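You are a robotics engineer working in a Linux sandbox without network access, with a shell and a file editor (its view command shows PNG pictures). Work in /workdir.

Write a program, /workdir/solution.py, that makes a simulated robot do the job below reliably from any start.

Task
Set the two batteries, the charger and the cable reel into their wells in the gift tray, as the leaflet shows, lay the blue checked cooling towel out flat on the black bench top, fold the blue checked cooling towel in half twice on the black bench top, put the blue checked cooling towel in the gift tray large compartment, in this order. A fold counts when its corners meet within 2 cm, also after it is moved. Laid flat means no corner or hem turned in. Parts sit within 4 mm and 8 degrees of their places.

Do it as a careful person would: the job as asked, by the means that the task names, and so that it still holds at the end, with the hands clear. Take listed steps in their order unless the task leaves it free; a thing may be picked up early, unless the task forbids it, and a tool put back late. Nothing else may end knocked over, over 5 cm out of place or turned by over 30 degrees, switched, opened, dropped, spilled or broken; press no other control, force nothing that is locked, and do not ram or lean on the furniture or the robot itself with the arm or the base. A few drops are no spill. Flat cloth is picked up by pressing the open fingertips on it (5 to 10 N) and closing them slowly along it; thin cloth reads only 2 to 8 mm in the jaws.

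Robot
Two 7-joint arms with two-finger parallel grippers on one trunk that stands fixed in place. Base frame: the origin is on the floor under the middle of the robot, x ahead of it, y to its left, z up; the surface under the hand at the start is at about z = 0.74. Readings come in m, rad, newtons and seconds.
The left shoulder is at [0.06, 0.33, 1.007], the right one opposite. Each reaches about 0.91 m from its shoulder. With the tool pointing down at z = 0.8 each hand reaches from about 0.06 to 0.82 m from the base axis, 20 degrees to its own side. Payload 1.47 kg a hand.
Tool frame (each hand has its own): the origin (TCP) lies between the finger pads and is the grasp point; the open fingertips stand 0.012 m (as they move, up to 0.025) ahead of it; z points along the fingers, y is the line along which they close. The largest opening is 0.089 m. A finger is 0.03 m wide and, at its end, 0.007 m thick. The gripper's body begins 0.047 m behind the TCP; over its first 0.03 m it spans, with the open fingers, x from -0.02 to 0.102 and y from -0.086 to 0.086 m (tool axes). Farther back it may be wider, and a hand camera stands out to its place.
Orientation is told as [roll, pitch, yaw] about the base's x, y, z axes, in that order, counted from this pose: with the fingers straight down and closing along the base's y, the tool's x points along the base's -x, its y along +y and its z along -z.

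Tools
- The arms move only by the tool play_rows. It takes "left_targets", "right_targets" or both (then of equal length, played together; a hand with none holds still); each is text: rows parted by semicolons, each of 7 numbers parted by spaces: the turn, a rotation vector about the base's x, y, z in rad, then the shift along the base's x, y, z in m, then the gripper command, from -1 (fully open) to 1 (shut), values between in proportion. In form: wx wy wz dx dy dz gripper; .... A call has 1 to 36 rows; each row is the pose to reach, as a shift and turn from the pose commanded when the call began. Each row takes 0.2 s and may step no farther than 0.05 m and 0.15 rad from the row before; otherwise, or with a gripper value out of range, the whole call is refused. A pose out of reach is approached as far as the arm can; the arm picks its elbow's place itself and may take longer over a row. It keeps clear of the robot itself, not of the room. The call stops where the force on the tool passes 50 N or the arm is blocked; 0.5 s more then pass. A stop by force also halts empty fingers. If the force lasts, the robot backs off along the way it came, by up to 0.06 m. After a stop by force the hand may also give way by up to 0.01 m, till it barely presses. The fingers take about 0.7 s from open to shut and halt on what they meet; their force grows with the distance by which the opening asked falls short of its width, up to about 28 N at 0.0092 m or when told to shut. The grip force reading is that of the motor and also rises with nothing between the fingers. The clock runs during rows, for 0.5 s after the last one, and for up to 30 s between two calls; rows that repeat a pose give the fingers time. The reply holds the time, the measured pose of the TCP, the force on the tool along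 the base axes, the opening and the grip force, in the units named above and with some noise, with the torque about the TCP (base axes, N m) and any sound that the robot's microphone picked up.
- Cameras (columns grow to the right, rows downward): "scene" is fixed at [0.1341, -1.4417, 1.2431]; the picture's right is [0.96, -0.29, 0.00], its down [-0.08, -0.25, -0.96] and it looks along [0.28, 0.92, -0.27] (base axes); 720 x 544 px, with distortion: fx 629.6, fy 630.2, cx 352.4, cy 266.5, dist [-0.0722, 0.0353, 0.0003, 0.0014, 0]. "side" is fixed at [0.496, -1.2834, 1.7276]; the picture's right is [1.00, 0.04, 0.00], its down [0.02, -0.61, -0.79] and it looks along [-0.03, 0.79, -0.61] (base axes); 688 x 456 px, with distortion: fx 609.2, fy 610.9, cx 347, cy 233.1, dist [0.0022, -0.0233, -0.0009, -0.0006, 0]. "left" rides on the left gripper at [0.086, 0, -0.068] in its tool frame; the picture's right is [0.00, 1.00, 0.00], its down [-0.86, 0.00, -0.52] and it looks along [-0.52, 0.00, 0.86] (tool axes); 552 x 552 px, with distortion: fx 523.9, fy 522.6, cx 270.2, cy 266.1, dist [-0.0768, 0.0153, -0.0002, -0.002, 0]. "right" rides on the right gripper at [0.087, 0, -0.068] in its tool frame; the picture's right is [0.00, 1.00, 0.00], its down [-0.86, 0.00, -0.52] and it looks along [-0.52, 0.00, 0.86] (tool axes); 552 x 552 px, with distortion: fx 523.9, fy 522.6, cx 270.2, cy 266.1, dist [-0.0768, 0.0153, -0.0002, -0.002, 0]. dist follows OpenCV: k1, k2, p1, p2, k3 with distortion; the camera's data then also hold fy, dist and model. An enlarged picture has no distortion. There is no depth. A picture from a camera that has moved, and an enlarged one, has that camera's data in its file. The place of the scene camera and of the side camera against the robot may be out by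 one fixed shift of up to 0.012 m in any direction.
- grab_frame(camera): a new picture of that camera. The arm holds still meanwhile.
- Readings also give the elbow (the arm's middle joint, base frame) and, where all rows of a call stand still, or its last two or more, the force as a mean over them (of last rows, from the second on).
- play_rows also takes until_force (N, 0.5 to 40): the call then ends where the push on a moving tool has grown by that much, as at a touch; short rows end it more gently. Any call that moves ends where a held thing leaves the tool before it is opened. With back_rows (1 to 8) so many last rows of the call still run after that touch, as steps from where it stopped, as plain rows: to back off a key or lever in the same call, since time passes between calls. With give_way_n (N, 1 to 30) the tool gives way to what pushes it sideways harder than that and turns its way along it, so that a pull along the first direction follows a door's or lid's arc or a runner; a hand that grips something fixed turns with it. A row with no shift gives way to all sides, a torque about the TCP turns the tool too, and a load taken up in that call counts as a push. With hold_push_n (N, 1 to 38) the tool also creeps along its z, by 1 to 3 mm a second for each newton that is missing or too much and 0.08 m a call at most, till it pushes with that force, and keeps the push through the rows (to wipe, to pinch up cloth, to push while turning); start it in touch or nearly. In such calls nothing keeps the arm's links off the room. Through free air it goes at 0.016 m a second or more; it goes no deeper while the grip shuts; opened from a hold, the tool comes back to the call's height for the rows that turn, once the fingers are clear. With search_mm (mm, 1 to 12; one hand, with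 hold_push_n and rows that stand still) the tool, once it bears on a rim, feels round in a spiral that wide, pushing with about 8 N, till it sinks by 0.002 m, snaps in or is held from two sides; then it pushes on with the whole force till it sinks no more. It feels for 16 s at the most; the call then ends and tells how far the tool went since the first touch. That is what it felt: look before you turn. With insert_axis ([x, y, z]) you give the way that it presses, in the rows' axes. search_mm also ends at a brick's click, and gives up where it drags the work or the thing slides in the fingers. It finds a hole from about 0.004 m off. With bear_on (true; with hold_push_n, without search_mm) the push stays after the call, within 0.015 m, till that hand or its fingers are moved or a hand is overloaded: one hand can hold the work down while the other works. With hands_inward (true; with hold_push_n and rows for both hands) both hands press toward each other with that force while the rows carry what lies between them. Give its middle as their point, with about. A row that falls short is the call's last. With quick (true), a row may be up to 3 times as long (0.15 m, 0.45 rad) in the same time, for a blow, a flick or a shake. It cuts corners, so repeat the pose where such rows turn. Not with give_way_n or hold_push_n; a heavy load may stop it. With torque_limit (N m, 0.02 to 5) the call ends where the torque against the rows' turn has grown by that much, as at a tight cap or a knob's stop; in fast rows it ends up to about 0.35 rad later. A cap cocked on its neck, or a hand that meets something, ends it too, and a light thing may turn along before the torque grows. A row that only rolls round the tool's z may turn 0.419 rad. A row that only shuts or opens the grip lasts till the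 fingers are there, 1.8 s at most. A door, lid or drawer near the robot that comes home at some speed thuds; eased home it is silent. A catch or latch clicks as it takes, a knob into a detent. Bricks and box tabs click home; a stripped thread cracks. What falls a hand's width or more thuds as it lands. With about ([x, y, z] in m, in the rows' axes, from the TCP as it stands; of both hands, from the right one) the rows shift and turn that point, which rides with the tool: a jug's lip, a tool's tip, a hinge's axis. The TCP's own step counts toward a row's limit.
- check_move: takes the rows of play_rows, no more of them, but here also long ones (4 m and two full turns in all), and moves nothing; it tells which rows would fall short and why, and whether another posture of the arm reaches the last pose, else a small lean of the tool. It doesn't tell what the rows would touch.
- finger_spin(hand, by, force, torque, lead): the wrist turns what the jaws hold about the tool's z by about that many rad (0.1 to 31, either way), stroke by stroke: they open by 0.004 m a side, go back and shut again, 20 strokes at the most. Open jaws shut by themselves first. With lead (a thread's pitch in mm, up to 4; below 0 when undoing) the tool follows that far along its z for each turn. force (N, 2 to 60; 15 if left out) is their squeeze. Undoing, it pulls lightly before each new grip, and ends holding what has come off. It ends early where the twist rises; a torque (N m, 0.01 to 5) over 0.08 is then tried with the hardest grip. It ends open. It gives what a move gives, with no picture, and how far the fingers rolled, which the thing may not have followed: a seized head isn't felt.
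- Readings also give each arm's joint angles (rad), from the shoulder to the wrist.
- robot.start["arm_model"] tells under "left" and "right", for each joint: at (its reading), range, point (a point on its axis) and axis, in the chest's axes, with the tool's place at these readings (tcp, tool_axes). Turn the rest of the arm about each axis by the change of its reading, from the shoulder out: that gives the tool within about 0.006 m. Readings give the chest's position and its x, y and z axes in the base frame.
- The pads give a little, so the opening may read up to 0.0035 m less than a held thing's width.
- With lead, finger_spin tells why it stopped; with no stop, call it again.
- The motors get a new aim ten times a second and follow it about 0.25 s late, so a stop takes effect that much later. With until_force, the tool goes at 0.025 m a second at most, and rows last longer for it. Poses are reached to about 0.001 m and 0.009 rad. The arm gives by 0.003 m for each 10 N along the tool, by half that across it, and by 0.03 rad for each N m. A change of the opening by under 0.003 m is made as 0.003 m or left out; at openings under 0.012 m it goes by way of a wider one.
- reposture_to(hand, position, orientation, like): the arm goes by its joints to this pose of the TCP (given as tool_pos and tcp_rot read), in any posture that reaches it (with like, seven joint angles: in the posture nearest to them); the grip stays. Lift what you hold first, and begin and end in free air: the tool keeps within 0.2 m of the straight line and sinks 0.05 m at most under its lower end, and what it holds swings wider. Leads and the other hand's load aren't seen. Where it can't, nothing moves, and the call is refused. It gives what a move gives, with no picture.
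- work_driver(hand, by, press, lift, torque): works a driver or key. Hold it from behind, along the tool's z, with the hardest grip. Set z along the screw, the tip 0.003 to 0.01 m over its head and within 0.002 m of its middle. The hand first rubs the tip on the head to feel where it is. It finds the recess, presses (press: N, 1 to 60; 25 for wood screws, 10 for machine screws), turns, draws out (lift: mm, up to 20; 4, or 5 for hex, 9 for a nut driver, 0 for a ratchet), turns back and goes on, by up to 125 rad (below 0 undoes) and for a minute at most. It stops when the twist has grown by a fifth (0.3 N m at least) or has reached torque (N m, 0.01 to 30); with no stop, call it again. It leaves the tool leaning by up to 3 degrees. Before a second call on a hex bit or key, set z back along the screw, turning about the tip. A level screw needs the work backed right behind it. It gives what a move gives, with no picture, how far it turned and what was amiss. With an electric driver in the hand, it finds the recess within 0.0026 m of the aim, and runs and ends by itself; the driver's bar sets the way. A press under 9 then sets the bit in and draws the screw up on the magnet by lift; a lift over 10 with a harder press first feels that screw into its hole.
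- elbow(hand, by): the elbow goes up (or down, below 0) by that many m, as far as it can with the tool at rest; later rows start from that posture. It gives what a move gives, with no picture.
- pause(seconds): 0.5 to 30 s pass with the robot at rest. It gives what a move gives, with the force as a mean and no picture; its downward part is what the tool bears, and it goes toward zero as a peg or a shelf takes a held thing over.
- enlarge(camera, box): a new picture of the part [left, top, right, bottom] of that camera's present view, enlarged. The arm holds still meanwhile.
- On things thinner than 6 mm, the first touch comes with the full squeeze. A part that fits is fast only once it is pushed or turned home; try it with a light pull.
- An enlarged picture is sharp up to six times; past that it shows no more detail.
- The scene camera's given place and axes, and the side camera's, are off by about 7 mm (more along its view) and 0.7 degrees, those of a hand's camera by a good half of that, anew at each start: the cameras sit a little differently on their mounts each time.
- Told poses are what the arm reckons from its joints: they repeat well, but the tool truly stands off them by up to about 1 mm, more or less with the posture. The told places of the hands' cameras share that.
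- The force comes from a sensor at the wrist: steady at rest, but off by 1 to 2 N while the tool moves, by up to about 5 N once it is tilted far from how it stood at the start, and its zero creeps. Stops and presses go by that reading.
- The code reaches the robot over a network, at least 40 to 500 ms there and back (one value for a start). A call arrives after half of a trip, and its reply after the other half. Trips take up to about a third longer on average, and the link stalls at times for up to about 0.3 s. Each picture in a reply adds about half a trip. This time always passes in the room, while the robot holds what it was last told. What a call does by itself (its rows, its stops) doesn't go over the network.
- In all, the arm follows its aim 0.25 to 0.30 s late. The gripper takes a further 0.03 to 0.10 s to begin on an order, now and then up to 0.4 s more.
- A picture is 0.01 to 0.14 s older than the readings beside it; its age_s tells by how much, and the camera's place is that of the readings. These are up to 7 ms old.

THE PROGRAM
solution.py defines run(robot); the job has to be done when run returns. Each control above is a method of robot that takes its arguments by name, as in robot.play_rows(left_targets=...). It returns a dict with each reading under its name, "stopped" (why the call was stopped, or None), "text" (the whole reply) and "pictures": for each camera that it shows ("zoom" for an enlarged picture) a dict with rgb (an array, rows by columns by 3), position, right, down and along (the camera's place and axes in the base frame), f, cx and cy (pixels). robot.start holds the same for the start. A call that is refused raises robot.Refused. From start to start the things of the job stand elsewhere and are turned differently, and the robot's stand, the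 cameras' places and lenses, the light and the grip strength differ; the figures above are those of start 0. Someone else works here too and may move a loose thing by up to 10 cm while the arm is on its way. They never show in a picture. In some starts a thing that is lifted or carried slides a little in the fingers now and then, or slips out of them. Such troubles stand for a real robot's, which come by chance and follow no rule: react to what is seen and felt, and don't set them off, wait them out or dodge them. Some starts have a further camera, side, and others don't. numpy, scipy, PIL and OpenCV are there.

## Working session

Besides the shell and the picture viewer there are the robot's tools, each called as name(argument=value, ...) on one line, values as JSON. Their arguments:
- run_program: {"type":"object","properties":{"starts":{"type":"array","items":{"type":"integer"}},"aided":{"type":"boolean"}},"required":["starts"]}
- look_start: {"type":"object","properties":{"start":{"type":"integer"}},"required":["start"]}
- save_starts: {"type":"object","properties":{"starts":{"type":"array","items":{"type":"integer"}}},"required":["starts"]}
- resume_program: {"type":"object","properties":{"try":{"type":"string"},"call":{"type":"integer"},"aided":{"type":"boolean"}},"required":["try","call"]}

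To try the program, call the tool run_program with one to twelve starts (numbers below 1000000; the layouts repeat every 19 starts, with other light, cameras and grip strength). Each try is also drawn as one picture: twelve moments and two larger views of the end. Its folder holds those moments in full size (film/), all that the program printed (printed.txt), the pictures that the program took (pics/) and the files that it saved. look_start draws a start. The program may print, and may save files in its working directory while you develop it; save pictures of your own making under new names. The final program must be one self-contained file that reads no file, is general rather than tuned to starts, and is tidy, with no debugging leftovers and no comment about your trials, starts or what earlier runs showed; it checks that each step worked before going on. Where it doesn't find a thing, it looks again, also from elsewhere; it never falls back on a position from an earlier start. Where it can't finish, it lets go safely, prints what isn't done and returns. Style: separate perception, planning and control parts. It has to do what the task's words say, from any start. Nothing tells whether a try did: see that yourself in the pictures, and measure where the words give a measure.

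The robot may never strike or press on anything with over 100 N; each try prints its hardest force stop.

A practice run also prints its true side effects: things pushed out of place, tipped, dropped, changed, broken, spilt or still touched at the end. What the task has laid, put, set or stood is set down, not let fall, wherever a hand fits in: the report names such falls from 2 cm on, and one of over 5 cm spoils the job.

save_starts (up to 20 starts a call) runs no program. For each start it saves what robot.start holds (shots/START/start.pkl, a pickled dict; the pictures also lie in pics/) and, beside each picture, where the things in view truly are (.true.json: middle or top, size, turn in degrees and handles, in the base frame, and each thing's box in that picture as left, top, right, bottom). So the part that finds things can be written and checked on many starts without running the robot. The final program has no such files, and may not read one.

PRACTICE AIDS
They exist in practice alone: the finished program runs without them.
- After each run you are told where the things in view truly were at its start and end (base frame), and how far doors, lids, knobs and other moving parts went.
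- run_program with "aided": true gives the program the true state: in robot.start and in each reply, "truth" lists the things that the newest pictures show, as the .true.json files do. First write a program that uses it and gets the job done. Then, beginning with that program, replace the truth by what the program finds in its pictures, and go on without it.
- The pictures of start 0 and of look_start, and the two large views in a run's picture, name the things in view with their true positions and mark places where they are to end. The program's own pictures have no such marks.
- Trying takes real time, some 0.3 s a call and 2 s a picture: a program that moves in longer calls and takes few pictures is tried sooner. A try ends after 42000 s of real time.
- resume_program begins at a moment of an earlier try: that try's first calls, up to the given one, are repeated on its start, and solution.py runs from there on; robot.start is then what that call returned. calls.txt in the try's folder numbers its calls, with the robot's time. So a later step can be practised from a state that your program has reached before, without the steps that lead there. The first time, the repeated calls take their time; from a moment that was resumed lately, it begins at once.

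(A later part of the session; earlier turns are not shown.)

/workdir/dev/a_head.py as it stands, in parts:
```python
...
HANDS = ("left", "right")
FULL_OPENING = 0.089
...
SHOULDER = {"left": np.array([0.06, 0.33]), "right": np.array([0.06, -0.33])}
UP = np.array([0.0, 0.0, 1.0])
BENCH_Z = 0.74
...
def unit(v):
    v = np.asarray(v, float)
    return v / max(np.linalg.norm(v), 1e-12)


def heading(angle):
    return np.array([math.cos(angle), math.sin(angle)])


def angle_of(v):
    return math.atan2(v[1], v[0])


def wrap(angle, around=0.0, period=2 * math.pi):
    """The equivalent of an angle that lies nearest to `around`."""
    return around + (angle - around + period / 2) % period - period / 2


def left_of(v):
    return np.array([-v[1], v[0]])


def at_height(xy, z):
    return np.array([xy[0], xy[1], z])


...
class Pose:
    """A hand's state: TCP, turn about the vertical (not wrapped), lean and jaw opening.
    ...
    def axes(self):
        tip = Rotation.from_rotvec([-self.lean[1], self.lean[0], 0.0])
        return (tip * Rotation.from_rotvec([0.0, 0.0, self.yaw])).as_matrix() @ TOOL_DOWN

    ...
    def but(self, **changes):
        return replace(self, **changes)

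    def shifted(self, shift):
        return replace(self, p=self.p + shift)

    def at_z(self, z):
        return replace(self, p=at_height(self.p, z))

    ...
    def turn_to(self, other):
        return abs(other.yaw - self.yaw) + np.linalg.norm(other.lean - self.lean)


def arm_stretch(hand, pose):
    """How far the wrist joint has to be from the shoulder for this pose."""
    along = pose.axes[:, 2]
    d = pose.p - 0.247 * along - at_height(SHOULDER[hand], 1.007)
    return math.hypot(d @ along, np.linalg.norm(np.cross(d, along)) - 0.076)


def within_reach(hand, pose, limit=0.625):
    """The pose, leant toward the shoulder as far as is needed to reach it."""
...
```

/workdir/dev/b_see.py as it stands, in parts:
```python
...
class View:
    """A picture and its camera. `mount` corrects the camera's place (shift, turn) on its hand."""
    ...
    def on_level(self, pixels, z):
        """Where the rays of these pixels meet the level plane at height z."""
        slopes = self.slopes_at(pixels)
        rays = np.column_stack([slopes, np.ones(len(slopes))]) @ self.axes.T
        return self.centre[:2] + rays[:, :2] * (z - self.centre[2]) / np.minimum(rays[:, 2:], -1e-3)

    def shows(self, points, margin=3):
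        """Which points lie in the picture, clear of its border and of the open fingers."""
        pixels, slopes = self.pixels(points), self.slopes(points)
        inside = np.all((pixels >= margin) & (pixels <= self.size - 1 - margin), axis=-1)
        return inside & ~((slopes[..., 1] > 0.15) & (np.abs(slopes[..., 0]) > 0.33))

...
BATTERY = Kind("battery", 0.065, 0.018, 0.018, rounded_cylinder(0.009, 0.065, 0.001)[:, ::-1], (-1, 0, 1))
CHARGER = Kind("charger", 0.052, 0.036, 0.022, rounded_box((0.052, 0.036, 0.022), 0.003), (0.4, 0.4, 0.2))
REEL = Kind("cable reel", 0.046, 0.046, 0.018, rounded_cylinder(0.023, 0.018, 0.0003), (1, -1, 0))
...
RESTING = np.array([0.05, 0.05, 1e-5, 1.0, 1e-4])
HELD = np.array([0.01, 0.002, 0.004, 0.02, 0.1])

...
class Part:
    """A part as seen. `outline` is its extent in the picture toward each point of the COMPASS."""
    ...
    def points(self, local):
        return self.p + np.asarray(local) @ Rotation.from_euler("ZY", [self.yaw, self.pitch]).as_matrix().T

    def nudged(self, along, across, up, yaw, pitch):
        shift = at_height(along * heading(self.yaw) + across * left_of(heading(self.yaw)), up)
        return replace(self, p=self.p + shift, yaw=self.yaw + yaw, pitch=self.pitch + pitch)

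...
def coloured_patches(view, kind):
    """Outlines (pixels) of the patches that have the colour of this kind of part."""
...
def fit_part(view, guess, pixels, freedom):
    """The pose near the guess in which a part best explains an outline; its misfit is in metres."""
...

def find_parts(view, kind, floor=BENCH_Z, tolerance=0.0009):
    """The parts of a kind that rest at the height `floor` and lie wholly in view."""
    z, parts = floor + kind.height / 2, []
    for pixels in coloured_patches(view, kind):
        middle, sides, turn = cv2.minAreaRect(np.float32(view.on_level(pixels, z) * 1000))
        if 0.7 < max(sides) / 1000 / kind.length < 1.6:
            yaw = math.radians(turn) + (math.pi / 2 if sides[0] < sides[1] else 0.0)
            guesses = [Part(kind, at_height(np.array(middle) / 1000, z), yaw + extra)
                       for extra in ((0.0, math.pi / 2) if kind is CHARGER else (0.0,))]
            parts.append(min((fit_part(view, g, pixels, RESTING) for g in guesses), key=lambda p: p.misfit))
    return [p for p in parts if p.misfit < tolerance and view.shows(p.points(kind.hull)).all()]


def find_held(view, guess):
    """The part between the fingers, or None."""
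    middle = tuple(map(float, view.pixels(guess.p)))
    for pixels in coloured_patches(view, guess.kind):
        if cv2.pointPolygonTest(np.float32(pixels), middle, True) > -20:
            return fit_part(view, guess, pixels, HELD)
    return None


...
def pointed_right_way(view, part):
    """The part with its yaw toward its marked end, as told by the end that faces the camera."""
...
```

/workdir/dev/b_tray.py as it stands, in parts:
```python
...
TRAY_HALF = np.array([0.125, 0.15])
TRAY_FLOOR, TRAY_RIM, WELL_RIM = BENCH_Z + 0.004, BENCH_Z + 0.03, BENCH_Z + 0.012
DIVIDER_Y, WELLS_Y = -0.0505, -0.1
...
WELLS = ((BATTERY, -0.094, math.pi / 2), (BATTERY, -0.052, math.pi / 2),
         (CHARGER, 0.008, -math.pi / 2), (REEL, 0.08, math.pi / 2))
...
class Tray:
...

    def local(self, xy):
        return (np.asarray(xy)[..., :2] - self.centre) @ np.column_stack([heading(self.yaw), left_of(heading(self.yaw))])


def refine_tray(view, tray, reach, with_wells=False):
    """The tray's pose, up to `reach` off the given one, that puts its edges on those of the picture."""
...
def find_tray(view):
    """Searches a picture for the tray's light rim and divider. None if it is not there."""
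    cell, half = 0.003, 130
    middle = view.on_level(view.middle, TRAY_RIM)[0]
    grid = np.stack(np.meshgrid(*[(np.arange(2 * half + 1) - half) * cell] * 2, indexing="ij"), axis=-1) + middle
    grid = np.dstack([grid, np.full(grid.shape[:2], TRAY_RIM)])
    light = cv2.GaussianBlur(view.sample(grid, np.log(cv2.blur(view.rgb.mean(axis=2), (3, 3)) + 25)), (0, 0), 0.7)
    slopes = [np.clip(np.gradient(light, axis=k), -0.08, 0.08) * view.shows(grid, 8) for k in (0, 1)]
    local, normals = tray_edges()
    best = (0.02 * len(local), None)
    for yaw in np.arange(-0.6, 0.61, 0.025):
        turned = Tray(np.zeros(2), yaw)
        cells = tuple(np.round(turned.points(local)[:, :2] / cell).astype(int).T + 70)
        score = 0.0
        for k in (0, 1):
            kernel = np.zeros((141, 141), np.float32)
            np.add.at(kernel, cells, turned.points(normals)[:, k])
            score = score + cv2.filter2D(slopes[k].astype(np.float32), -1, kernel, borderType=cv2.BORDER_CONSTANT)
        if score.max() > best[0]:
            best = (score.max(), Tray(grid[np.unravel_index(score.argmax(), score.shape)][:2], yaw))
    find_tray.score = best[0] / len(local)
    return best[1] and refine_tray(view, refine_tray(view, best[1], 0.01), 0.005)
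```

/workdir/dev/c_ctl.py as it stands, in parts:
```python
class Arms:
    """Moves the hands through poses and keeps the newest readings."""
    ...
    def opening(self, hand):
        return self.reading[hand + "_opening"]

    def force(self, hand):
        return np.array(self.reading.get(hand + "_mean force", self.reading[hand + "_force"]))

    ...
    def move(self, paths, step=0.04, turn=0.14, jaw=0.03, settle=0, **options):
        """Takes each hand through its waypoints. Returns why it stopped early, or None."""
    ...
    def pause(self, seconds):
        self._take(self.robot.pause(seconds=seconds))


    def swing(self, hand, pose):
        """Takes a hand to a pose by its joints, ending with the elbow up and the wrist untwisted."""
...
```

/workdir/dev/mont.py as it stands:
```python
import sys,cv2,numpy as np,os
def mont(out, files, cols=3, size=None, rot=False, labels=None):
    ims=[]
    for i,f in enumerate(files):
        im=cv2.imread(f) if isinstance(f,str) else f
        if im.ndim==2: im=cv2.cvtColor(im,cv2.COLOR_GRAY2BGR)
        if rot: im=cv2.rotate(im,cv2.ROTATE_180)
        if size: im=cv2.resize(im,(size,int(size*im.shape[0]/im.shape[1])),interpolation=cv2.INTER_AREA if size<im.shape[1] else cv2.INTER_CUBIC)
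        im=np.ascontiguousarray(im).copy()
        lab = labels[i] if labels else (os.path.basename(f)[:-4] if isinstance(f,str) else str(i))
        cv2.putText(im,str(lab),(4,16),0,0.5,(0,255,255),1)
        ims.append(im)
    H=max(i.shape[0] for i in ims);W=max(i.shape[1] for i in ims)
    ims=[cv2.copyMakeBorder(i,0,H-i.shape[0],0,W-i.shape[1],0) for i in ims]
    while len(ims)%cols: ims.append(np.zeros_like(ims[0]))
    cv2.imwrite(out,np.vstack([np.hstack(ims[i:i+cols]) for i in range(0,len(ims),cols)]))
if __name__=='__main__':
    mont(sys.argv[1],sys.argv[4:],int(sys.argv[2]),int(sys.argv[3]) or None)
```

```bash
cd /workdir/dev && python3 - <<'E'
s=open('b_tray.py').read()
s=s.replace("    find_tray.score = best[0] / len(local)\n","").replace("0.02 * len(local)","0.035 * len(local)")
s=s.replace('''    def local(self, xy):
        return (np.asarray(xy)[..., :2] - self.centre) @ np.column_stack([heading(self.yaw), left_of(heading(self.yaw))])
''','''    def local(self, points):
        along = heading(self.yaw)
        return (np.asarray(points)[..., :2] - self.centre) @ np.column_stack([along, left_of(along)])

    def covers(self, points, margin=0.0):
        return np.all(np.abs(self.local(points)) < TRAY_HALF + margin, axis=-1)

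    def in_leaflet_zone(self, points):
        """Which points lie in the space behind the tray where the leaflet leans on its stand."""
        x, y = np.moveaxis(self.local(points), -1, 0)
        height = np.asarray(points)[..., 2] - BENCH_Z
        return (x > 0.135 + 0.25 * height) & (y < 0.38) & (height < 0.3)

    def seat(self, well):
        """A part as it should sit in its well."""
        kind, at, yaw = well
        return Part(kind, self.points([at, WELLS_Y, TRAY_FLOOR + kind.height / 2]), self.yaw + yaw)
''')
open('b_tray.py','w').write(s)
s=open('b_see.py').read()
i=s.index("def find_parts"); j=s.index("def find_held")
s=s[:i]+'''def find_parts(view, kind, tray, tolerance=0.0009):
    """The parts of a kind that lie wholly in view, on the bench or in the tray."""
    parts = []
    for pixels in coloured_patches(view, kind):
        z = BENCH_Z + kind.height / 2
        middle, sides, turn = cv2.minAreaRect(np.float32(view.on_level(pixels, z) * 1000))
        p, freedom = at_height(np.array(middle) / 1000, z), RESTING
        if not 0.7 < max(sides) / 1000 / kind.length < 1.6 or tray.in_leaflet_zone(p):
            continue
        if tray.covers(p):
            p, freedom = p + (TRAY_FLOOR - BENCH_Z) * UP, PROPPED
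        yaw = math.radians(turn) + (math.pi / 2 if sides[0] < sides[1] else 0.0)
        fits = [fit_part(view, Part(kind, p, yaw + extra), pixels, freedom)
                for extra in ((0.0, math.pi / 2) if kind is CHARGER else (0.0,))]
        parts.append(min(fits, key=lambda part: part.misfit))
    return [p for p in parts if p.misfit < tolerance and view.shows(p.points(kind.hull)).all()]


'''+s[j:]
s=s.replace("HELD = np","PROPPED = np.array([0.05, 0.05, 0.002, 1.0, 0.05])\nHELD = np")
s=s.replace('''    def nudged(self''','''    def gap_to(self, other):
        return np.linalg.norm((self.p - other.p)[:2])

    def nudged(self''')
open('b_see.py','w').write(s)
E
git mv c_ctl.py d_ctl.py 2>/dev/null || cp c_ctl.py d_ctl.py
cat > c_plan.py <<'E'


# ---------------------------------------------------------------- planning: the hands and the parts

CAMERA_AT = np.array([0.0865, 0.0, -0.068])
CAMERA_ALONG = np.array([-0.5177, 0.0, 0.8556])
CAMERA_TILT = 0.544
CARRY_LIFT = 0.045


def fingertip_lead(opening):
    """How far the fingertips stand ahead of the TCP; they swing forward as they close."""
    return math.sqrt(0.055 ** 2 - (opening / 2 - 0.0085) ** 2) - 0.03


def wrist_offset(hand, pose):
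    return pose.p[:2] - 0.247 * pose.axes[:2, 2] - SHOULDER[hand]


def middle_yaw(hand, xy):
    """The yaw in the middle of the wrist's range, with the camera facing away from the shoulder."""
    return angle_of(xy[:2] - SHOULDER[hand]) + SIDE[hand] * math.pi


def is_comfortable(hand, pose, tray=None):
    """Whether the arm takes this pose well inside its limits and clear of the leaflet."""
    offset = wrist_offset(hand, pose)
    outline = pose.p + np.array([[0.115, 0, -0.05], [0, 0.07, -0.05], [0, -0.07, -0.05], [0, 0, 0.02]]) @ pose.axes.T
    return (arm_stretch(hand, pose) < 0.625 and np.linalg.norm(offset) > 0.18 + 0.08 * np.linalg.norm(pose.lean)
            and abs(pose.yaw - angle_of(offset) - SIDE[hand] * math.pi) < 2.75
            and not (tray and tray.in_leaflet_zone(outline).any()))


def viewpoint(hand, target, distance, yaw, tray=None):
    """A comfortable pose from which the hand's camera looks at the target, as steeply as it can."""
    for tilt in CAMERA_TILT + np.array([0, -1, 1, -2, 2, -3, 3, -4, 4, -5, 5, -6]) * 0.11:
        pose = Pose(np.zeros(3), yaw, heading(yaw) * tilt)
        pose.p = target - pose.axes @ (CAMERA_AT + distance * CAMERA_ALONG)
        if pose.p[2] > 0.83 and is_comfortable(hand, pose, tray):
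            return pose
    return None


def calibration_poses(hand, target, tray):
    """Views of one spot from near and far and from several sides."""
    poses = []
    for quarters, distance, aside in ((0, 0.36, 0.1), (0, 0.36, -0.1), (0, 0.19, 0.0), (1, 0.19, 0.0),
                                      (1, 0.36, -0.1), (-1, 0.36, 0.1), (-1, 0.19, 0.0)):
        yaw = middle_yaw(hand, target) + quarters * math.pi / 2
        poses.append(viewpoint(hand, target + at_height(left_of(heading(yaw)) * aside, 0.0), distance, yaw, tray))
    return [pose for pose in poses if pose]


def parking_pose(hand):
    return Pose([0.38, SIDE[hand] * 0.45, 1.05], SIDE[hand] * math.pi)


def grasp_pose(hand, part, tray, others):
    """Where the TCP goes to take a part across its width, with the fingertips just clear of the ground."""
    kind = part.kind
    p = part.p + UP * (0.0035 - kind.height / 2 + fingertip_lead(kind.width))
    yaw = part.yaw
    if kind is REEL:  # the jaws close past whatever stands nearest
        if tray.covers(p):
            yaw = tray.yaw + math.pi / 2
        else:
            wall = tray.points(at_height(np.clip(tray.local(p), -TRAY_HALF, TRAY_HALF), 0.0))[:2] - p[:2]
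            near = [unit((o.p - p)[:2]) * (o.gap_to(part) - o.kind.length / 2) for o in others if o.gap_to(part) > 0.03]
            yaw = angle_of(min([wall, *near], key=np.linalg.norm))
    yaw = wrap(yaw, middle_yaw(hand, p), math.pi)
    poses = [Pose(p, yaw + turn, opening=kind.width + 0.014) for turn in (0.0, math.pi, -math.pi)]
    return next((pose for pose in poses if is_comfortable(hand, pose, tray)), poses[0])


def carried(part, before, after):
    """Where a part goes with an upright hand that moves from one pose to another."""
    turn = after.yaw - before.yaw
    return replace(part, p=after.p + Rotation.from_rotvec(turn * UP).apply(part.p - before.p), yaw=part.yaw + turn)


def pose_to_set(hand, pose, part, seat):
    """The upright pose that brings a part, now held at `pose`, to its seat."""
    yaw = wrap(pose.yaw + seat.yaw - part.yaw, middle_yaw(hand, seat.p))
    if part.kind is REEL:
        yaw = wrap(seat.yaw, pose.yaw, math.pi)
    goal = Pose(pose.p, yaw, opening=pose.opening)
    return goal.shifted(seat.p - carried(part, pose, goal).p)
E
sed -i 's/^HANDS = .*/HANDS = ("left", "right")\nSIDE = {"left": 1, "right": -1}/' a_head.py
python3 - <<'E'
s=open('/workdir/dev/d_ctl.py').read()
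s="\n\n# ---------------------------------------------------------------- control\n"+s
s=s.replace("        self._take(self.robot.pause(seconds=seconds))\n\n\n","        self._take(self.robot.pause(seconds=seconds))\n\n")
s=s.rstrip()+'''

    def is_at(self, hand, pose):
        return np.linalg.norm(self.pose[hand].p - pose.p) < 0.008 and self.pose[hand].turn_to(pose) < 0.06

    def travel(self, goals, clear=0.0):
        """Takes hands through free air, no lower on the way than `clear`, and sees that they arrive."""
        paths = {}
        for hand, goal in goals.items():
            now = self.pose[hand]
            path = [now.at_z(max(now.p[2], clear)), goal.at_z(max(goal.p[2], clear)), goal]
            paths[hand] = [within_reach(hand, pose) for pose in path]
        for _ in range(2):
            if self.move(paths) and any(np.linalg.norm(self.force(hand)) > 15 for hand in goals):
                self.move({hand: self.pose[hand].shifted(0.05 * UP) for hand in goals})
            if all(self.is_at(hand, path[-1]) for hand, path in paths.items()):
                return True
            paths = {hand: path[1:] or path for hand, path in paths.items()}
        for hand, path in paths.items():
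            if not self.is_at(hand, path[-1]):
                self.move({hand: self.pose[hand].at_z(max(self.pose[hand].p[2], 0.9))})
                try:
                    self.swing(hand, path[-1].at_z(max(path[-1].p[2], 0.9)))
                except self.robot.Refused:
                    return False
                self.move({hand: path[-1]})
        return all(self.is_at(hand, path[-1]) for hand, path in paths.items())


class Eyes:
    """Takes pictures with the hands' cameras and keeps what is known about their mounts."""

    def __init__(self, robot):
        self.robot = robot
        self.mount = {hand: np.zeros(6) for hand in HANDS}

    def look(self, hand):
        return View(self.robot.grab_frame(camera=hand)["pictures"][hand], self.mount[hand])
'''
open('/workdir/dev/d_ctl.py','w').write(s)
E
cat > e_parts.py <<'E'


# ---------------------------------------------------------------- the job: getting to know the bench

class Unfinished(Exception):
    """A step that could not be done."""


class Bench:
    """The robot at the bench, and what it has seen there."""

    def __init__(self, robot):
        self.arms, self.eyes = Arms(robot), Eyes(robot)
        self.tray = None
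        self.parts = []

    def park(self, hand):
        self.arms.travel({hand: parking_pose(hand)}, clear=0.9)

    def look_at(self, hand, xy, distance):
        """A picture of a spot on the bench from above, or None where the arm cannot take one."""
        target = at_height(xy, BENCH_Z)
        pose = (viewpoint(hand, target, distance, SIDE[hand] * math.pi, self.tray)
                or viewpoint(hand, target, distance, middle_yaw(hand, target), self.tray))
        if pose is None:
            return None
        if self.arms.pose[hand].opening == 0:
            pose.opening = 0.0
        self.arms.travel({hand: pose}, clear=0.86)
        return self.eyes.look(hand)

    def locate_tray(self):
        """Searches for the tray, then measures it from straight above."""
        spots = [] if self.tray is None else [self.tray.centre]
        for xy in spots + [(0.5, -0.3), (0.65, -0.3), (0.5, -0.55), (0.5, -0.05), (0.35, -0.3)]:
            view = self.look_at("right", xy, 0.55)
            tray = view and find_tray(view)
            view = tray and self.look_at("right", tray.centre + [0.0, -0.02], 0.45)
            tray = view and find_tray(view)
            if tray:
                self.tray = tray
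                return
        raise Unfinished("the gift tray was not found")

    def note_parts(self, view, kinds=(BATTERY, CHARGER, REEL)):
        seen = [part for kind in kinds for part in find_parts(view, kind, self.tray)]
        self.parts = seen + [old for old in self.parts if all(old.gap_to(new) > 0.025 for new in seen)]
        return seen

    def search_parts(self, enough):
        """Looks over the bench, nearer and nearer, until `enough` holds for the parts seen."""
        near = [(-0.12, -0.08), (-0.12, 0.17), (-0.08, 0.4), (-0.1, -0.25), (0.0, 0.0), (0.12, 0.45), (-0.15, 0.62)]
        for distance, shift in ((0.5, (0.0, 0.0)), (0.36, (-0.04, 0.1)), (0.42, (0.05, -0.06))):
            for spot in near:
                if enough(self.parts):
                    return True
                view = self.look_at("right", self.tray.points(at_height(np.add(spot, shift), 0.0)), distance)
                if view:
                    self.note_parts(view)
        return enough(self.parts)

    def calibrate(self, hand):
        """Finds how a hand's camera sits on its mount, from several views of one resting part."""
        for _ in range(3):
            plans = [(calibration_poses(hand, part.p, self.tray), part) for part in self.parts if part.kind is not CHARGER]
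            poses, part = max(plans, key=lambda plan: len(plan[0]) + 0.5 * (plan[1].kind is REEL), default=([], None))
            sightings = []
            for pose in poses:
                self.arms.travel({hand: pose}, clear=0.86)
                view = self.eyes.look(hand)
                seen = [new for new in self.note_parts(view, [part.kind]) if new.gap_to(part) < 0.03]
                sightings += [(view.picture, new) for new in seen[:1]]
            if len(sightings) < max(2, len(poses) - 2):
                self.parts = [other for other in self.parts if other is not part]
                continue
            mount, misfits = fit_mount(sightings)
            if np.median(misfits) < 1.0 and misfits.max() < 3.0:
                self.eyes.mount[hand] = mount
                return

    def get_to_know(self):
        self.park("left")
        self.locate_tray()
        self.search_parts(lambda parts: len(parts) >= len(WELLS))
        self.calibrate("right")
        self.park("right")
        self.calibrate("left")
        self.park("left")
        self.locate_tray()


# ---------------------------------------------------------------- the job: parts into their wells

class PartSetter:
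    """Sets the parts into their wells with the right hand."""
    hand = "right"

    def __init__(self, bench):
        self.bench, self.arms, self.eyes = bench, bench.arms, bench.eyes
        self.filled = []

    def set_all(self):
        for well in WELLS:
            if not any(self.try_to_set(well) for _ in range(6)):
                raise Unfinished("the %s is not in its well" % well[0].name)
            self.filled.append(well)

    def try_to_set(self, well):
        part = self.hover_over(well[0])
        held = part and self.pick_up(part)
        return bool(held) and self.insert(held, well, part) and self.is_seated(well)

    def loose(self, parts, kind):
        seats = [self.bench.tray.seat(well) for well in self.filled]
        return [part for part in parts if part.kind is kind and all(part.gap_to(seat) > 0.015 for seat in seats)]

    def hover_over(self, kind):
        """Brings the open hand just above a loose part and returns the part once it is seen at rest there."""
        bench, part = self.bench, None
        for _ in range(10):
            if part is None:
                if not bench.search_parts(lambda parts: self.loose(parts, kind)):
                    raise Unfinished("the %s was not found" % kind.name)
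                part, lift = self.loose(bench.parts, kind)[0], 0.07
            grasp = grasp_pose(self.hand, part, bench.tray, bench.parts)
            self.arms.travel({self.hand: grasp.shifted(lift * UP).but(opening=FULL_OPENING)}, clear=grasp.p[2] + lift)
            view = self.eyes.look(self.hand)
            bench.parts = [other for other in bench.parts if other is not part]
            seen = min(self.loose(bench.note_parts(view, [kind]), kind), key=part.gap_to, default=None)
            if seen and lift < 0.05 and seen.gap_to(part) < 0.002:
                return pointed_right_way(view, seen)
            lift = 0.04 if seen and seen.gap_to(part) < 0.02 else 0.07
            part = seen
        return None

    def pick_up(self, part):
        """Grips and lifts a part. Returns it as it hangs in the hand, or None."""
        arms, hand = self.arms, self.hand
        grasp = grasp_pose(hand, part, self.bench.tray, self.bench.parts)
        grasp.yaw = wrap(grasp.yaw, arms.pose[hand].yaw, math.pi)
        arms.move({hand: grasp.shifted((part.kind.height + 0.002) * UP)})
        arms.move({hand: grasp}, until_force=6)
        if arms.pose[hand].p[2] < grasp.p[2] + 0.004:
            arms.move({hand: arms.pose[hand].but(opening=0.0)}, jaw=0.012, settle=1)
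            if -0.005 < arms.opening(hand) - part.kind.width < 0.003:
                self.bench.parts = [other for other in self.bench.parts if other.gap_to(part) > 0.02]
                before = arms.pose[hand]
                if part.kind is REEL:
                    part = replace(part, yaw=before.yaw)
                arms.move({hand: before.shifted(CARRY_LIFT * UP)}, step=0.025)
                return carried(part, before, arms.pose[hand])
        self.let_go(part.kind, 0.014)
        return None

    def holds(self, kind):
        return self.arms.opening(self.hand) > kind.width - 0.006

    def let_go(self, kind, slack=0.005):
        arms, hand = self.arms, self.hand
        arms.move({hand: arms.pose[hand].but(opening=max(arms.opening(hand), kind.width) + slack)}, jaw=0.1, settle=1)
        arms.move({hand: arms.pose[hand].shifted(0.06 * UP)}, step=0.02)

    def lower(self, goal):
        """Lowers the held part onto whatever is under it. Returns how far above the goal it stopped."""
        arms, hand = self.arms, self.hand
        arms.move({hand: goal.shifted(0.014 * UP)}, step=0.02)
        arms.move({hand: goal.shifted(-0.003 * UP)}, step=0.003, until_force=3.5)
        return arms.pose[hand].p[2] - goal.p[2]

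    def insert(self, held, well, origin):
        """Carries the held part to its well and seats it. A part that will not go in is put back."""
        arms, hand, bench, kind = self.arms, self.hand, self.bench, held.kind
        gripped, at = held, arms.pose[hand]
        for _ in range(4):
            goal = pose_to_set(hand, at, held, bench.tray.seat(well))
            arms.travel({hand: goal.at_z(at.p[2])}, clear=at.p[2])
            view = self.eyes.look(hand)
            gripped, held = carried(gripped, at, arms.pose[hand]), carried(held, at, arms.pose[hand])
            at = arms.pose[hand]
            seen = self.holds(kind) and find_held(view, held)
            if not seen:
                break
            held = seen
            tray = refine_tray(view, bench.tray, 0.004, with_wells=True)
            note("held", kind.name, (held.p - gripped.p) * 1000, held.yaw - gripped.yaw, held.pitch, held.misfit * 1000,
                 "tray", (tray.centre - bench.tray.centre) * 1000, tray.yaw, tray.quality)
            goal = pose_to_set(hand, at, held, tray.seat(well))
            short = self.lower(goal)
            note("lowered", short * 1000, arms.force(hand))
            if short < 0.0025 and self.holds(kind):
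                self.let_go(kind)
                return True
            arms.move({hand: arms.pose[hand].at_z(at.p[2])}, step=0.02)
        if self.holds(kind):
            goal = pose_to_set(hand, at, held, origin)
            arms.travel({hand: goal.at_z(at.p[2])}, clear=at.p[2])
            self.lower(goal)
            bench.parts.append(origin)
        self.let_go(kind, 0.014)
        return False

    def is_seated(self, well):
        self.arms.move({self.hand: self.arms.pose[self.hand].but(opening=FULL_OPENING)})
        view, seat = self.eyes.look(self.hand), self.bench.tray.seat(well)
        part = min(self.bench.note_parts(view, [seat.kind]), key=seat.gap_to, default=None)
        note("seated", part and ((part.p - seat.p) * 1000, wrap(pointed_right_way(view, part).yaw - seat.yaw), part.pitch, part.misfit * 1000))
        return True
E
cat > dbg2.py <<'E'


# ---- debug layer (not in the final file)
import time, pickle
T0 = time.time()
np.set_printoptions(precision=3, suppress=True, linewidth=200)
def _fmt(x):
    if isinstance(x, (float, np.floating)): return "%.3f" % x
    if isinstance(x, (tuple, list)): return "(" + " ".join(_fmt(v) for v in x) + ")"
    return str(x)
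def note(*a):
    with open("log.txt", "a") as f: f.write(" ".join(_fmt(x) for x in a) + "\n")
class _D: n = 0; calls = 0; truth = None; arms = None
_take0 = Arms._take
def _take(s, r): _D.arms = s; _take0(s, r)
Arms._take = _take
_move0 = Arms.move
def _move(s, paths, **k):
    r = _move0(s, paths, **k)
    for h, p in paths.items():
        g = p if isinstance(p, Pose) else list(p)[-1]
        if not r and 'hold_push_n' not in k and (np.linalg.norm(g.p - s.pose[h].p) > 0.009 or g.turn_to(s.pose[h]) > 0.05):
            note('SHORT', h, g.p, g.yaw, g.lean, s.pose[h].p, s.pose[h].yaw, s.pose[h].lean, s.reading[h + '_joint angles'])
    if r and 'changed by as much' not in r: note('STOP', r, s.reading['clock'], *[s.pose[h].p for h in paths])
    return r
Arms.move = _move
def _look(s, hand):
    r = s.robot.grab_frame(camera=hand)
    pic = dict(r['pictures'][hand]); pic['truth'] = _D.truth = r.get('truth'); pic['mount'] = s.mount[hand]
    pic['pose'] = {h: vars(p) for h, p in _D.arms.pose.items()}
    pickle.dump(pic, open('snap_%03d_%s.pkl' % (_D.n, hand), 'wb')); _D.n += 1
    return View(pic, s.mount[hand])
Eyes.look = _look
def trace(cls, *names):
    for name in names:
        def wrapped(*a, _f=getattr(cls, name), _n=name, **k):
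            r = _f(*a, **k)
            d = (r.p, r.yaw, r.misfit * 1000) if isinstance(r, Part) else r if isinstance(r, (bool, float, type(None), np.bool_)) else type(r).__name__
            note('<', _n, 'snap', _D.n, 't %.0f real %.0f' % (_D.arms.reading['clock'], time.time() - T0), d)
            return r
        setattr(cls, name, wrapped)
_fm = fit_mount
def fit_mount(s):
    m, e = _fm(s); note('mount', s[0][1].kind.name, m * 1000, e); return m, e
trace(Bench, 'locate_tray', 'calibrate')
trace(PartSetter, 'hover_over', 'pick_up', 'insert')
E
cat > x1.py <<'E'
def run(robot):
    b = Bench(robot)
    b.get_to_know()
    PartSetter(b).set_all()
    b.look_at("right", b.tray.centre + [0, -0.1], 0.3)
E
cat > mk.sh <<'E'
#!/bin/bash
cd /workdir/dev; cat a_head.py b_see.py b_tray.py $(ls b_cloth.py 2>/dev/null) c_plan.py $(ls c_cloth.py 2>/dev/null) d_ctl.py e_parts.py $(ls e_cloth.py 2>/dev/null) dbg2.py "$@" > ../solution.py; python3 -m py_compile ../solution.py
E
./mk.sh x1.py
```

```text
(no output)
```

run_program(starts=[0,6], aided=true)

```text
start 0: the program crashed; ended at 502 s after 333 calls; force stops 0; side effects: none; picture: runs/021_start0/film.png
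truly, at the start (base frame, m): gift battery middle [0.278, 0.015, 0.749], turned 154.0 degrees; gift battery middle [0.258, -0.27, 0.749], turned -28.0 degrees; charger middle [0.265, -0.406, 0.751], turned -78.0 degrees; cable reel middle [0.434, -0.031, 0.749], turned -34.0 degrees; blue checked cooling towel middle [0.558, 0.331, 0.759], its own corners [[0.511, 0.412, 0.741], [0.466, 0.367, 0.741], [0.682, 0.285, 0.746], [0.694, 0.401, 0.741]], 30% lying open; black bench top top [0.57, 0.03, 0.74], turned 90.0 degrees; gift tray large compartment top [0.46, -0.241, 0.744], turned -90.0 degrees; gift tray middle [0.46, -0.29, 0.755], turned -90.0 degrees; leaflet middle [0.734, -0.309, 0.873], turned -87.0 degrees
truly, at the end (base frame, m): gift battery middle [0.408, -0.4, 0.76], turned -2.0 degrees; gift battery middle [0.258, -0.27, 0.749], turned -28.0 degrees; charger middle [0.468, -0.386, 0.76], turned -90.0 degrees; cable reel middle [0.416, 0.002, 0.749], turned 104.0 degrees; blue checked cooling towel middle [0.558, 0.331, 0.759], its own corners [[0.511, 0.412, 0.741], [0.466, 0.367, 0.741], [0.682, 0.285, 0.746], [0.694, 0.401, 0.741]], 30% lying open; black bench top top [0.57, 0.03, 0.74], turned 90.0 degrees; gift tray large compartment top [0.46, -0.238, 0.744], turned -90.0 degrees; gift tray middle [0.46, -0.287, 0.755], turned -90.0 degrees; leaflet middle [0.734, -0.309, 0.873], turned -87.0 degrees
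Traceback (most recent call last):
  File "solution.py", line 913, in run
    PartSetter(b).set_all()
    ~~~~~~~~~~~~~~~~~~~~~^^
  File "solution.py", line 761, in set_all
    raise Unfinished("the %s is not in its well" % well[0].name)
<run_path>.Unfinished: the cable reel is not in its well

start 6: the program crashed; ended at 420 s after 245 calls; force stops 0; side effects: none; picture: runs/021_start6/film.png
truly, at the start (base frame, m): gift battery middle [0.492, 0.223, 0.749], turned -96.0 degrees; gift battery middle [0.323, -0.044, 0.749], turned -94.0 degrees; charger middle [0.321, -0.263, 0.751], turned 9.0 degrees; cable reel middle [0.473, 0.092, 0.749], turned -98.0 degrees; blue checked cooling towel middle [0.56, 0.485, 0.757], its own corners [[0.533, 0.569, 0.741], [0.462, 0.522, 0.741], [0.642, 0.403, 0.749], [0.724, 0.524, 0.741]], 32% lying open; black bench top top [0.62, 0.13, 0.74], turned 90.0 degrees; gift tray large compartment top [0.51, -0.141, 0.744], turned -90.0 degrees; gift tray middle [0.51, -0.19, 0.755], turned -90.0 degrees; leaflet middle [0.77, -0.144, 0.873], turned -93.0 degrees
truly, at the end (base frame, m): gift battery middle [0.492, 0.223, 0.749], turned -96.0 degrees; gift battery middle [0.322, -0.039, 0.749], turned -93.0 degrees; charger middle [0.321, -0.263, 0.751], turned 9.0 degrees; cable reel middle [0.473, 0.092, 0.749], turned -98.0 degrees; blue checked cooling towel middle [0.56, 0.485, 0.757], its own corners [[0.533, 0.569, 0.741], [0.462, 0.522, 0.741], [0.642, 0.403, 0.749], [0.724, 0.524, 0.741]], 32% lying open; black bench top top [0.62, 0.13, 0.74], turned 90.0 degrees; gift tray large compartment top [0.51, -0.142, 0.744], turned -90.0 degrees; gift tray middle [0.51, -0.191, 0.755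], turned -90.0 degrees
Traceback (most recent call last):
  File "solution.py", line 913, in run
    PartSetter(b).set_all()
    ~~~~~~~~~~~~~~~~~~~~~^^
  File "solution.py", line 761, in set_all
    raise Unfinished("the %s is not in its well" % well[0].name)
<run_path>.Unfinished: the battery is not in its well
```

```bash
cd /workdir && cat runs/021_start0/log.txt; echo; cat runs/021_start6/log.txt
```

```text
< locate_tray snap 2 t 17 real 14 None
mount cable reel [-1.639  1.083  7.61  -0.425  0.11   0.822] [1.123 0.377 0.413 0.448 0.42  0.367 0.179]
< calibrate snap 11 t 50 real 40 None
SHORT left [ 0.408 -0.06   0.836] 3.944 [-0.378 -0.391] [ 0.409 -0.052  0.86 ] 3.756 [-0.373 -0.295] (3.061 -1.218 -1.545 1.894 -1.531 1.855 2.384)
SHORT left [ 0.408 -0.06   0.836] 3.944 [-0.378 -0.391] [ 0.409 -0.052  0.86 ] 3.756 [-0.373 -0.295] (3.061 -1.218 -1.546 1.894 -1.529 1.854 2.384)
< calibrate snap 32 t 146 real 114 None
< locate_tray snap 34 t 158 real 122 None
< hover_over snap 36 t 164 real 127 ([0.277 0.016 0.749] 4.259 0.131)
< pick_up snap 36 t 170 real 131 ([0.277 0.016 0.794] 4.259 0.131)
held battery [ -2.392  27.708 -34.328] 0.025 -0.822 0.462 tray [0.554 3.805] -0.000 0.373
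lowered -3.428 [ 0.6  0.3 -0.1]
< insert snap 37 t 182 real 142 True
seated ([  1.266 -19.612  13.605] -0.034 0.470 0.092)
< hover_over snap 40 t 187 real 147 ([ 0.367 -0.411  0.768] 1.535 0.043)
< pick_up snap 40 t 194 real 150 ([ 0.367 -0.412  0.813] 1.534 0.043)
held battery [ -1.718  18.339 -21.273] 0.039 0.449 0.762 tray [-0.427  4.195] -0.000 0.373
lowered -3.170 [ 0.3  0.4 -0.4]
< insert snap 41 t 201 real 157 True
seated ([ -0.669 -12.455   9.731] 3.098 0.405 0.078)
< hover_over snap 44 t 208 real 163 ([ 0.265 -0.407  0.751] -1.364 0.117)
< pick_up snap 44 t 214 real 167 ([ 0.264 -0.407  0.796] -1.364 0.117)
held charger [  2.26  -16.305  -1.088] 0.161 -0.201 0.949 tray [-0.398  4.   ] -0.000 0.359
lowered 9.912 [-0.1  0.1  0.5]
held charger [-0.942 -2.087 -8.628] 0.012 -0.296 0.277 tray [-2.296  3.072] 0.019 0.277
lowered 2.372 [0.9 0.2 0.8]
< insert snap 46 t 229 real 180 True
seated ([-0.71   7.844  1.841] -3.138 -0.136 0.082)
< hover_over snap 49 t 239 real 187 ([ 0.434 -0.03   0.749] 1.991 0.054)
< pick_up snap 49 t 246 real 191 ([ 0.433 -0.03   0.794] -1.567 0.054)
held cable reel [ 0.232 -8.411 -0.845] -0.000 0.334 1.498 tray [-1.061  2.674] 0.006 0.400
lowered 10.055 [0.5 0.6 0.1]
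held cable reel [ 0.265 -7.951 -0.215] 0.000 0.341 1.508 tray [-0.65   2.859] 0.002 0.410
lowered 10.585 [0.9 0.2 0.1]
held cable reel [ 0.422 -7.92  -0.457] -0.012 0.343 1.402 tray [-0.799  2.98 ] -0.000 0.411
lowered 10.243 [0.8 0.2 0.3]
held cable reel [ 0.891 -7.099  0.356] -0.053 0.355 1.662 tray [-0.597 -0.015] -0.000 0.421
lowered 11.256 [1.2 0.7 0.9]
< insert snap 53 t 280 real 220 False
< hover_over snap 55 t 283 real 224 ([ 0.429 -0.025  0.749] 1.430 0.066)
< pick_up snap 55 t 290 real 228 ([ 0.429 -0.025  0.794] -1.576 0.066)
held cable reel [ 1.106 -5.646  1.855] -0.019 0.344 1.392 tray [-0.399  2.8  ] -0.000 0.392
lowered 12.755 [ 0.9  0.5 -0.2]
held cable reel [ 1.016 -6.406  0.279] -0.028 0.367 1.449 tray [-0.4  0. ] -0.000 0.407
lowered 11.279 [ 0.9 -0.3  0.1]
held cable reel [ 0.916 -7.058  0.037] -0.034 0.358 1.545 tray [-0.72   2.868] 0.003 0.428
lowered 10.937 [ 1.2 -0.2  0.5]
held cable reel [ 0.624 -7.684 -0.697] -0.038 0.351 1.439 tray [-0.4  0. ] -0.000 0.405
lowered 10.203 [0.9 0.3 0.4]
< insert snap 59 t 324 real 257 False
< hover_over snap 61 t 327 real 260 ([ 0.429 -0.017  0.749] 2.514 0.058)
< pick_up snap 61 t 334 real 265 ([ 0.429 -0.017  0.794] -1.574 0.058)
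held cable reel [ 0.929 -7.276  0.459] 0.001 0.353 1.446 tray [-0.897  2.665] 0.001 0.388
lowered 11.259 [ 1.   0.  -0.2]
held cable reel [ 0.322 -8.023 -0.719] 0.004 0.355 1.668 tray [-0.619  3.2  ] -0.000 0.399
lowered 9.781 [0.8 0.  0.2]
held cable reel [ 0.314 -9.56  -1.44 ] -0.003 0.338 1.461 tray [-0.67   2.936] 0.000 0.410
lowered 8.960 [1.  0.3 0.1]
held cable reel [  0.22  -10.048  -1.849] -0.004 0.355 1.750 tray [-0.451  2.936] 0.000 0.430
lowered 8.451 [ 0.8  0.2 -0.3]
< insert snap 65 t 368 real 298 False
< hover_over snap 67 t 372 real 301 ([ 0.421 -0.011  0.749] 1.320 0.062)
< pick_up snap 67 t 379 real 306 ([ 0.421 -0.011  0.794] -1.573 0.062)
held cable reel [ 0.277 -6.546  0.12 ] -0.001 0.360 1.450 tray [-0.897  2.606] 0.001 0.363
lowered 11.320 [0.8 0.3 0.7]
held cable reel [-0.162 -8.719 -1.037] -0.003 0.336 1.345 tray [-0.776 -0.132] 0.001 0.393
lowered 9.763 [ 0.7 -0.2  0.5]
held cable reel [ 0.714 -6.723  0.532] -0.036 0.364 1.391 tray [-0.725  2.911] 0.003 0.418
lowered 11.532 [1.1 0.4 0.5]
held cable reel [-0.084 -8.245 -1.113] -0.037 0.362 1.555 tray [-0.632  2.977] 0.000 0.420
lowered 9.587 [ 0.8  0.2 -0.4]
< insert snap 71 t 412 real 339 False
< hover_over snap 73 t 416 real 342 ([ 0.422 -0.003  0.749] 2.363 0.058)
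< pick_up snap 73 t 423 real 346 ([ 0.422 -0.003  0.794] -1.572 0.058)
held cable reel [ 0.111 -6.677  0.467] -0.046 0.344 1.563 tray [-0.556  3.125] 0.001 0.386
lowered 11.067 [1.5 0.2 0. ]
held cable reel [-0.135 -8.61  -0.88 ] -0.051 0.376 1.592 tray [-0.728 -0.229] 0.003 0.400
lowered 9.320 [1.1 0.3 0.2]
held cable reel [ -0.619 -10.672  -2.329] -0.053 0.360 1.298 tray [-0.71   2.859] 0.002 0.421
lowered 7.671 [1.2 0.1 0.6]
held cable reel [ -0.109 -10.217  -2.523] -0.059 0.385 1.227 tray [-0.399  3.2  ] -0.000 0.388
lowered 7.377 [1.3 0.2 0.5]
< insert snap 77 t 457 real 373 False
< hover_over snap 79 t 461 real 377 ([0.415 0.005 0.749] 2.217 0.060)
< pick_up snap 79 t 468 real 381 ([0.414 0.005 0.795] -1.576 0.060)
held cable reel [-0.346  2.593  1.677] 0.009 0.037 0.500 tray [-0.505 -0.03 ] 0.001 0.386
lowered 12.177 [1.1 1.2 0.8]
held cable reel [-0.789 11.337 -0.098] -0.011 0.614 1.233 tray [-0.69   2.438] 0.004 0.407
lowered 10.502 [1.3 0.5 0.2]
held cable reel [-0.133  2.432  2.449] -0.002 0.043 0.617 tray [-0.3    2.111] 0.001 0.413
lowered 12.249 [1.  0.8 0.3]
held cable reel [0.161 2.94  3.325] 0.001 0.032 0.851 tray [-0.273 -0.265] 0.000 0.398
lowered 13.025 [0.7 0.4 0.5]
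< insert snap 83 t 502 real 410 False

< locate_tray snap 2 t 18 real 14 None
mount cable reel [-1.13   2.397 -4.038  2.118  1.806  5.974] [0.651 0.32  0.285 0.142 0.383 0.482 0.256]
< calibrate snap 11 t 55 real 44 None
mount cable reel [-1.162 -2.566  6.197 -0.057  1.022 -0.115] [0.396 0.274 0.434 0.438 0.254 0.343 0.433]
< calibrate snap 18 t 93 real 72 None
< locate_tray snap 20 t 106 real 83 None
< hover_over snap 22 t 114 real 89 ([ 0.324 -0.044  0.749] -0.071 0.157)
< pick_up snap 22 t 121 real 95 ([ 0.324 -0.044  0.794] -0.073 0.157)
held battery [ 1.114 -0.099  0.079] -0.003 -0.026 0.278 tray [1.2 0. ] 0.000 0.434
lowered 8.078 [0.  0.3 0.2]
held battery [ 1.079 -0.058 -0.027] -0.002 -0.023 0.337 tray [ 1.244 -0.144] -0.001 0.457
lowered 8.072 [0.2 0.1 0.1]
held battery [1.222 0.37  0.805] -0.001 -0.031 0.197 tray [ 1.302 -0.456] -0.004 0.468
lowered 8.804 [-0.1  0.3  0.1]
held battery [ 1.329 -0.013  0.685] -0.004 -0.023 0.298 tray [ 0.98 -0.4 ] 0.000 0.470
lowered 8.684 [-0.4  0.3  0.6]
< insert snap 26 t 162 real 138 False
< hover_over snap 28 t 166 real 142 ([ 0.323 -0.043  0.749] -0.069 0.158)
< pick_up snap 28 t 173 real 146 ([ 0.323 -0.044  0.794] -0.069 0.158)
held battery [0.276 0.737 0.848] -0.001 -0.033 0.311 tray [ 1.408 -3.224] 0.000 0.446
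lowered 11.747 [-0.1  0.1  0.5]
held battery [0.577 0.184 1.132] -0.001 -0.022 0.271 tray [ 1.2  -0.58] 0.000 0.481
lowered 8.932 [-0.4  0.2  0.2]
held battery [0.456 0.202 1.434] 0.000 -0.029 0.239 tray [ 1.096 -0.317] 0.002 0.439
lowered 9.334 [-0.2  0.1  0.2]
held battery [0.301 0.314 1.295] -0.000 -0.031 0.161 tray [ 1.277 -1.099] -0.001 0.479
lowered 8.895 [-0.3 -0.3  0.6]
< insert snap 32 t 213 real 183 False
< hover_over snap 34 t 217 real 186 ([ 0.323 -0.042  0.749] -0.066 0.167)
< pick_up snap 34 t 224 real 191 ([ 0.323 -0.042  0.794] -0.066 0.167)
held battery [1.171 0.467 0.856] -0.007 -0.029 0.343 tray [ 1.2 -0.8] 0.000 0.448
lowered 9.056 [-0.6 -0.2  0.3]
held battery [1.485 0.45  1.04 ] -0.006 -0.027 0.255 tray [ 1.298 -0.728] 0.001 0.466
lowered 9.139 [ 0.2 -0.2 -0.1]
held battery [1.217 0.203 1.052] -0.006 -0.027 0.270 tray [ 0.914 -3.8  ] 0.003 0.458
lowered 11.752 [-0.3 -0.1  0.6]
held battery [1.505 0.222 0.979] -0.006 -0.024 0.357 tray [ 1.409 -3.844] 0.000 0.453
lowered 11.178 [0.1 0.2 0.4]
< insert snap 38 t 264 real 225 False
< hover_over snap 40 t 268 real 229 ([ 0.323 -0.042  0.749] -0.067 0.162)
< pick_up snap 40 t 275 real 233 ([ 0.323 -0.041  0.794] -0.067 0.162)
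held battery [1.966 0.563 1.568] 0.003 -0.026 0.224 tray [ 1.201 -4.   ] 0.000 0.465
lowered 12.168 [-0.1  0.2  0. ]
held battery [1.43  0.324 0.936] -0.004 -0.029 0.230 tray [ 0.944 -0.739] 0.002 0.437
lowered 8.836 [-0.5  0.1  0.6]
held battery [1.72  0.073 0.722] -0.005 -0.024 0.307 tray [ 1.381 -3.999] 0.000 0.462
lowered 11.122 [0.  0.  0.2]
held battery [1.297 0.139 0.859] -0.006 -0.024 0.303 tray [ 1.201 -4.   ] 0.000 0.456
lowered 11.158 [-0.3  0.   0.1]
< insert snap 44 t 314 real 271 False
< hover_over snap 46 t 319 real 275 ([ 0.323 -0.041  0.749] -0.063 0.168)
< pick_up snap 46 t 326 real 280 ([ 0.324 -0.041  0.795] -0.063 0.168)
held battery [ 0.72  -0.027  0.877] -0.007 -0.020 0.300 tray [ 1.201 -4.   ] 0.000 0.449
lowered 10.777 [-0.4  0.   0.7]
held battery [1.256 0.193 1.445] -0.007 -0.022 0.282 tray [ 1.2 -0.8] 0.000 0.467
lowered 8.645 [ 0.2  0.4 -0.3]
held battery [0.674 0.226 1.503] -0.008 -0.023 0.351 tray [ 1.304 -0.883] -0.001 0.460
lowered 8.703 [-0.3 -0.1  1. ]
held battery [0.642 0.77  1.892] -0.006 -0.028 0.288 tray [ 1.197 -0.613] 0.003 0.472
lowered 9.192 [-0.2  0.   0.6]
< insert snap 50 t 367 real 322 False
< hover_over snap 52 t 371 real 326 ([ 0.323 -0.04   0.749] -0.061 0.138)
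< pick_up snap 52 t 378 real 330 ([ 0.323 -0.041  0.794] -0.063 0.138)
held battery [0.523 0.359 0.389] -0.004 -0.027 0.313 tray [ 1.505 -1.239] -0.004 0.433
lowered 6.889 [ 0.1 -0.1  0.4]
held battery [ 0.438 -0.626 -0.185] -0.004 -0.024 0.363 tray [ 0.993 -0.661] 0.006 0.439
lowered 6.415 [0.2 0.2 0.6]
held battery [0.475 0.195 1.056] -0.003 -0.032 0.300 tray [ 1.202 -4.18 ] 0.000 0.475
lowered 11.456 [0.1 0.3 0.3]
held battery [0.593 0.324 1.125] -0.003 -0.031 0.322 tray [ 1.2  -0.98] 0.000 0.453
lowered 7.925 [-0.6  0.1  0.7]
< insert snap 56 t 420 real 367 False
```

```bash
cd /workdir && python3 dev/ld.py 4 480 runs/021_start0/snap_03[567]* runs/021_start0/snap_04[49]* runs/021_start6/snap_02[23]* runs/021_start0/snap_030*
```

```text
(no output)
```

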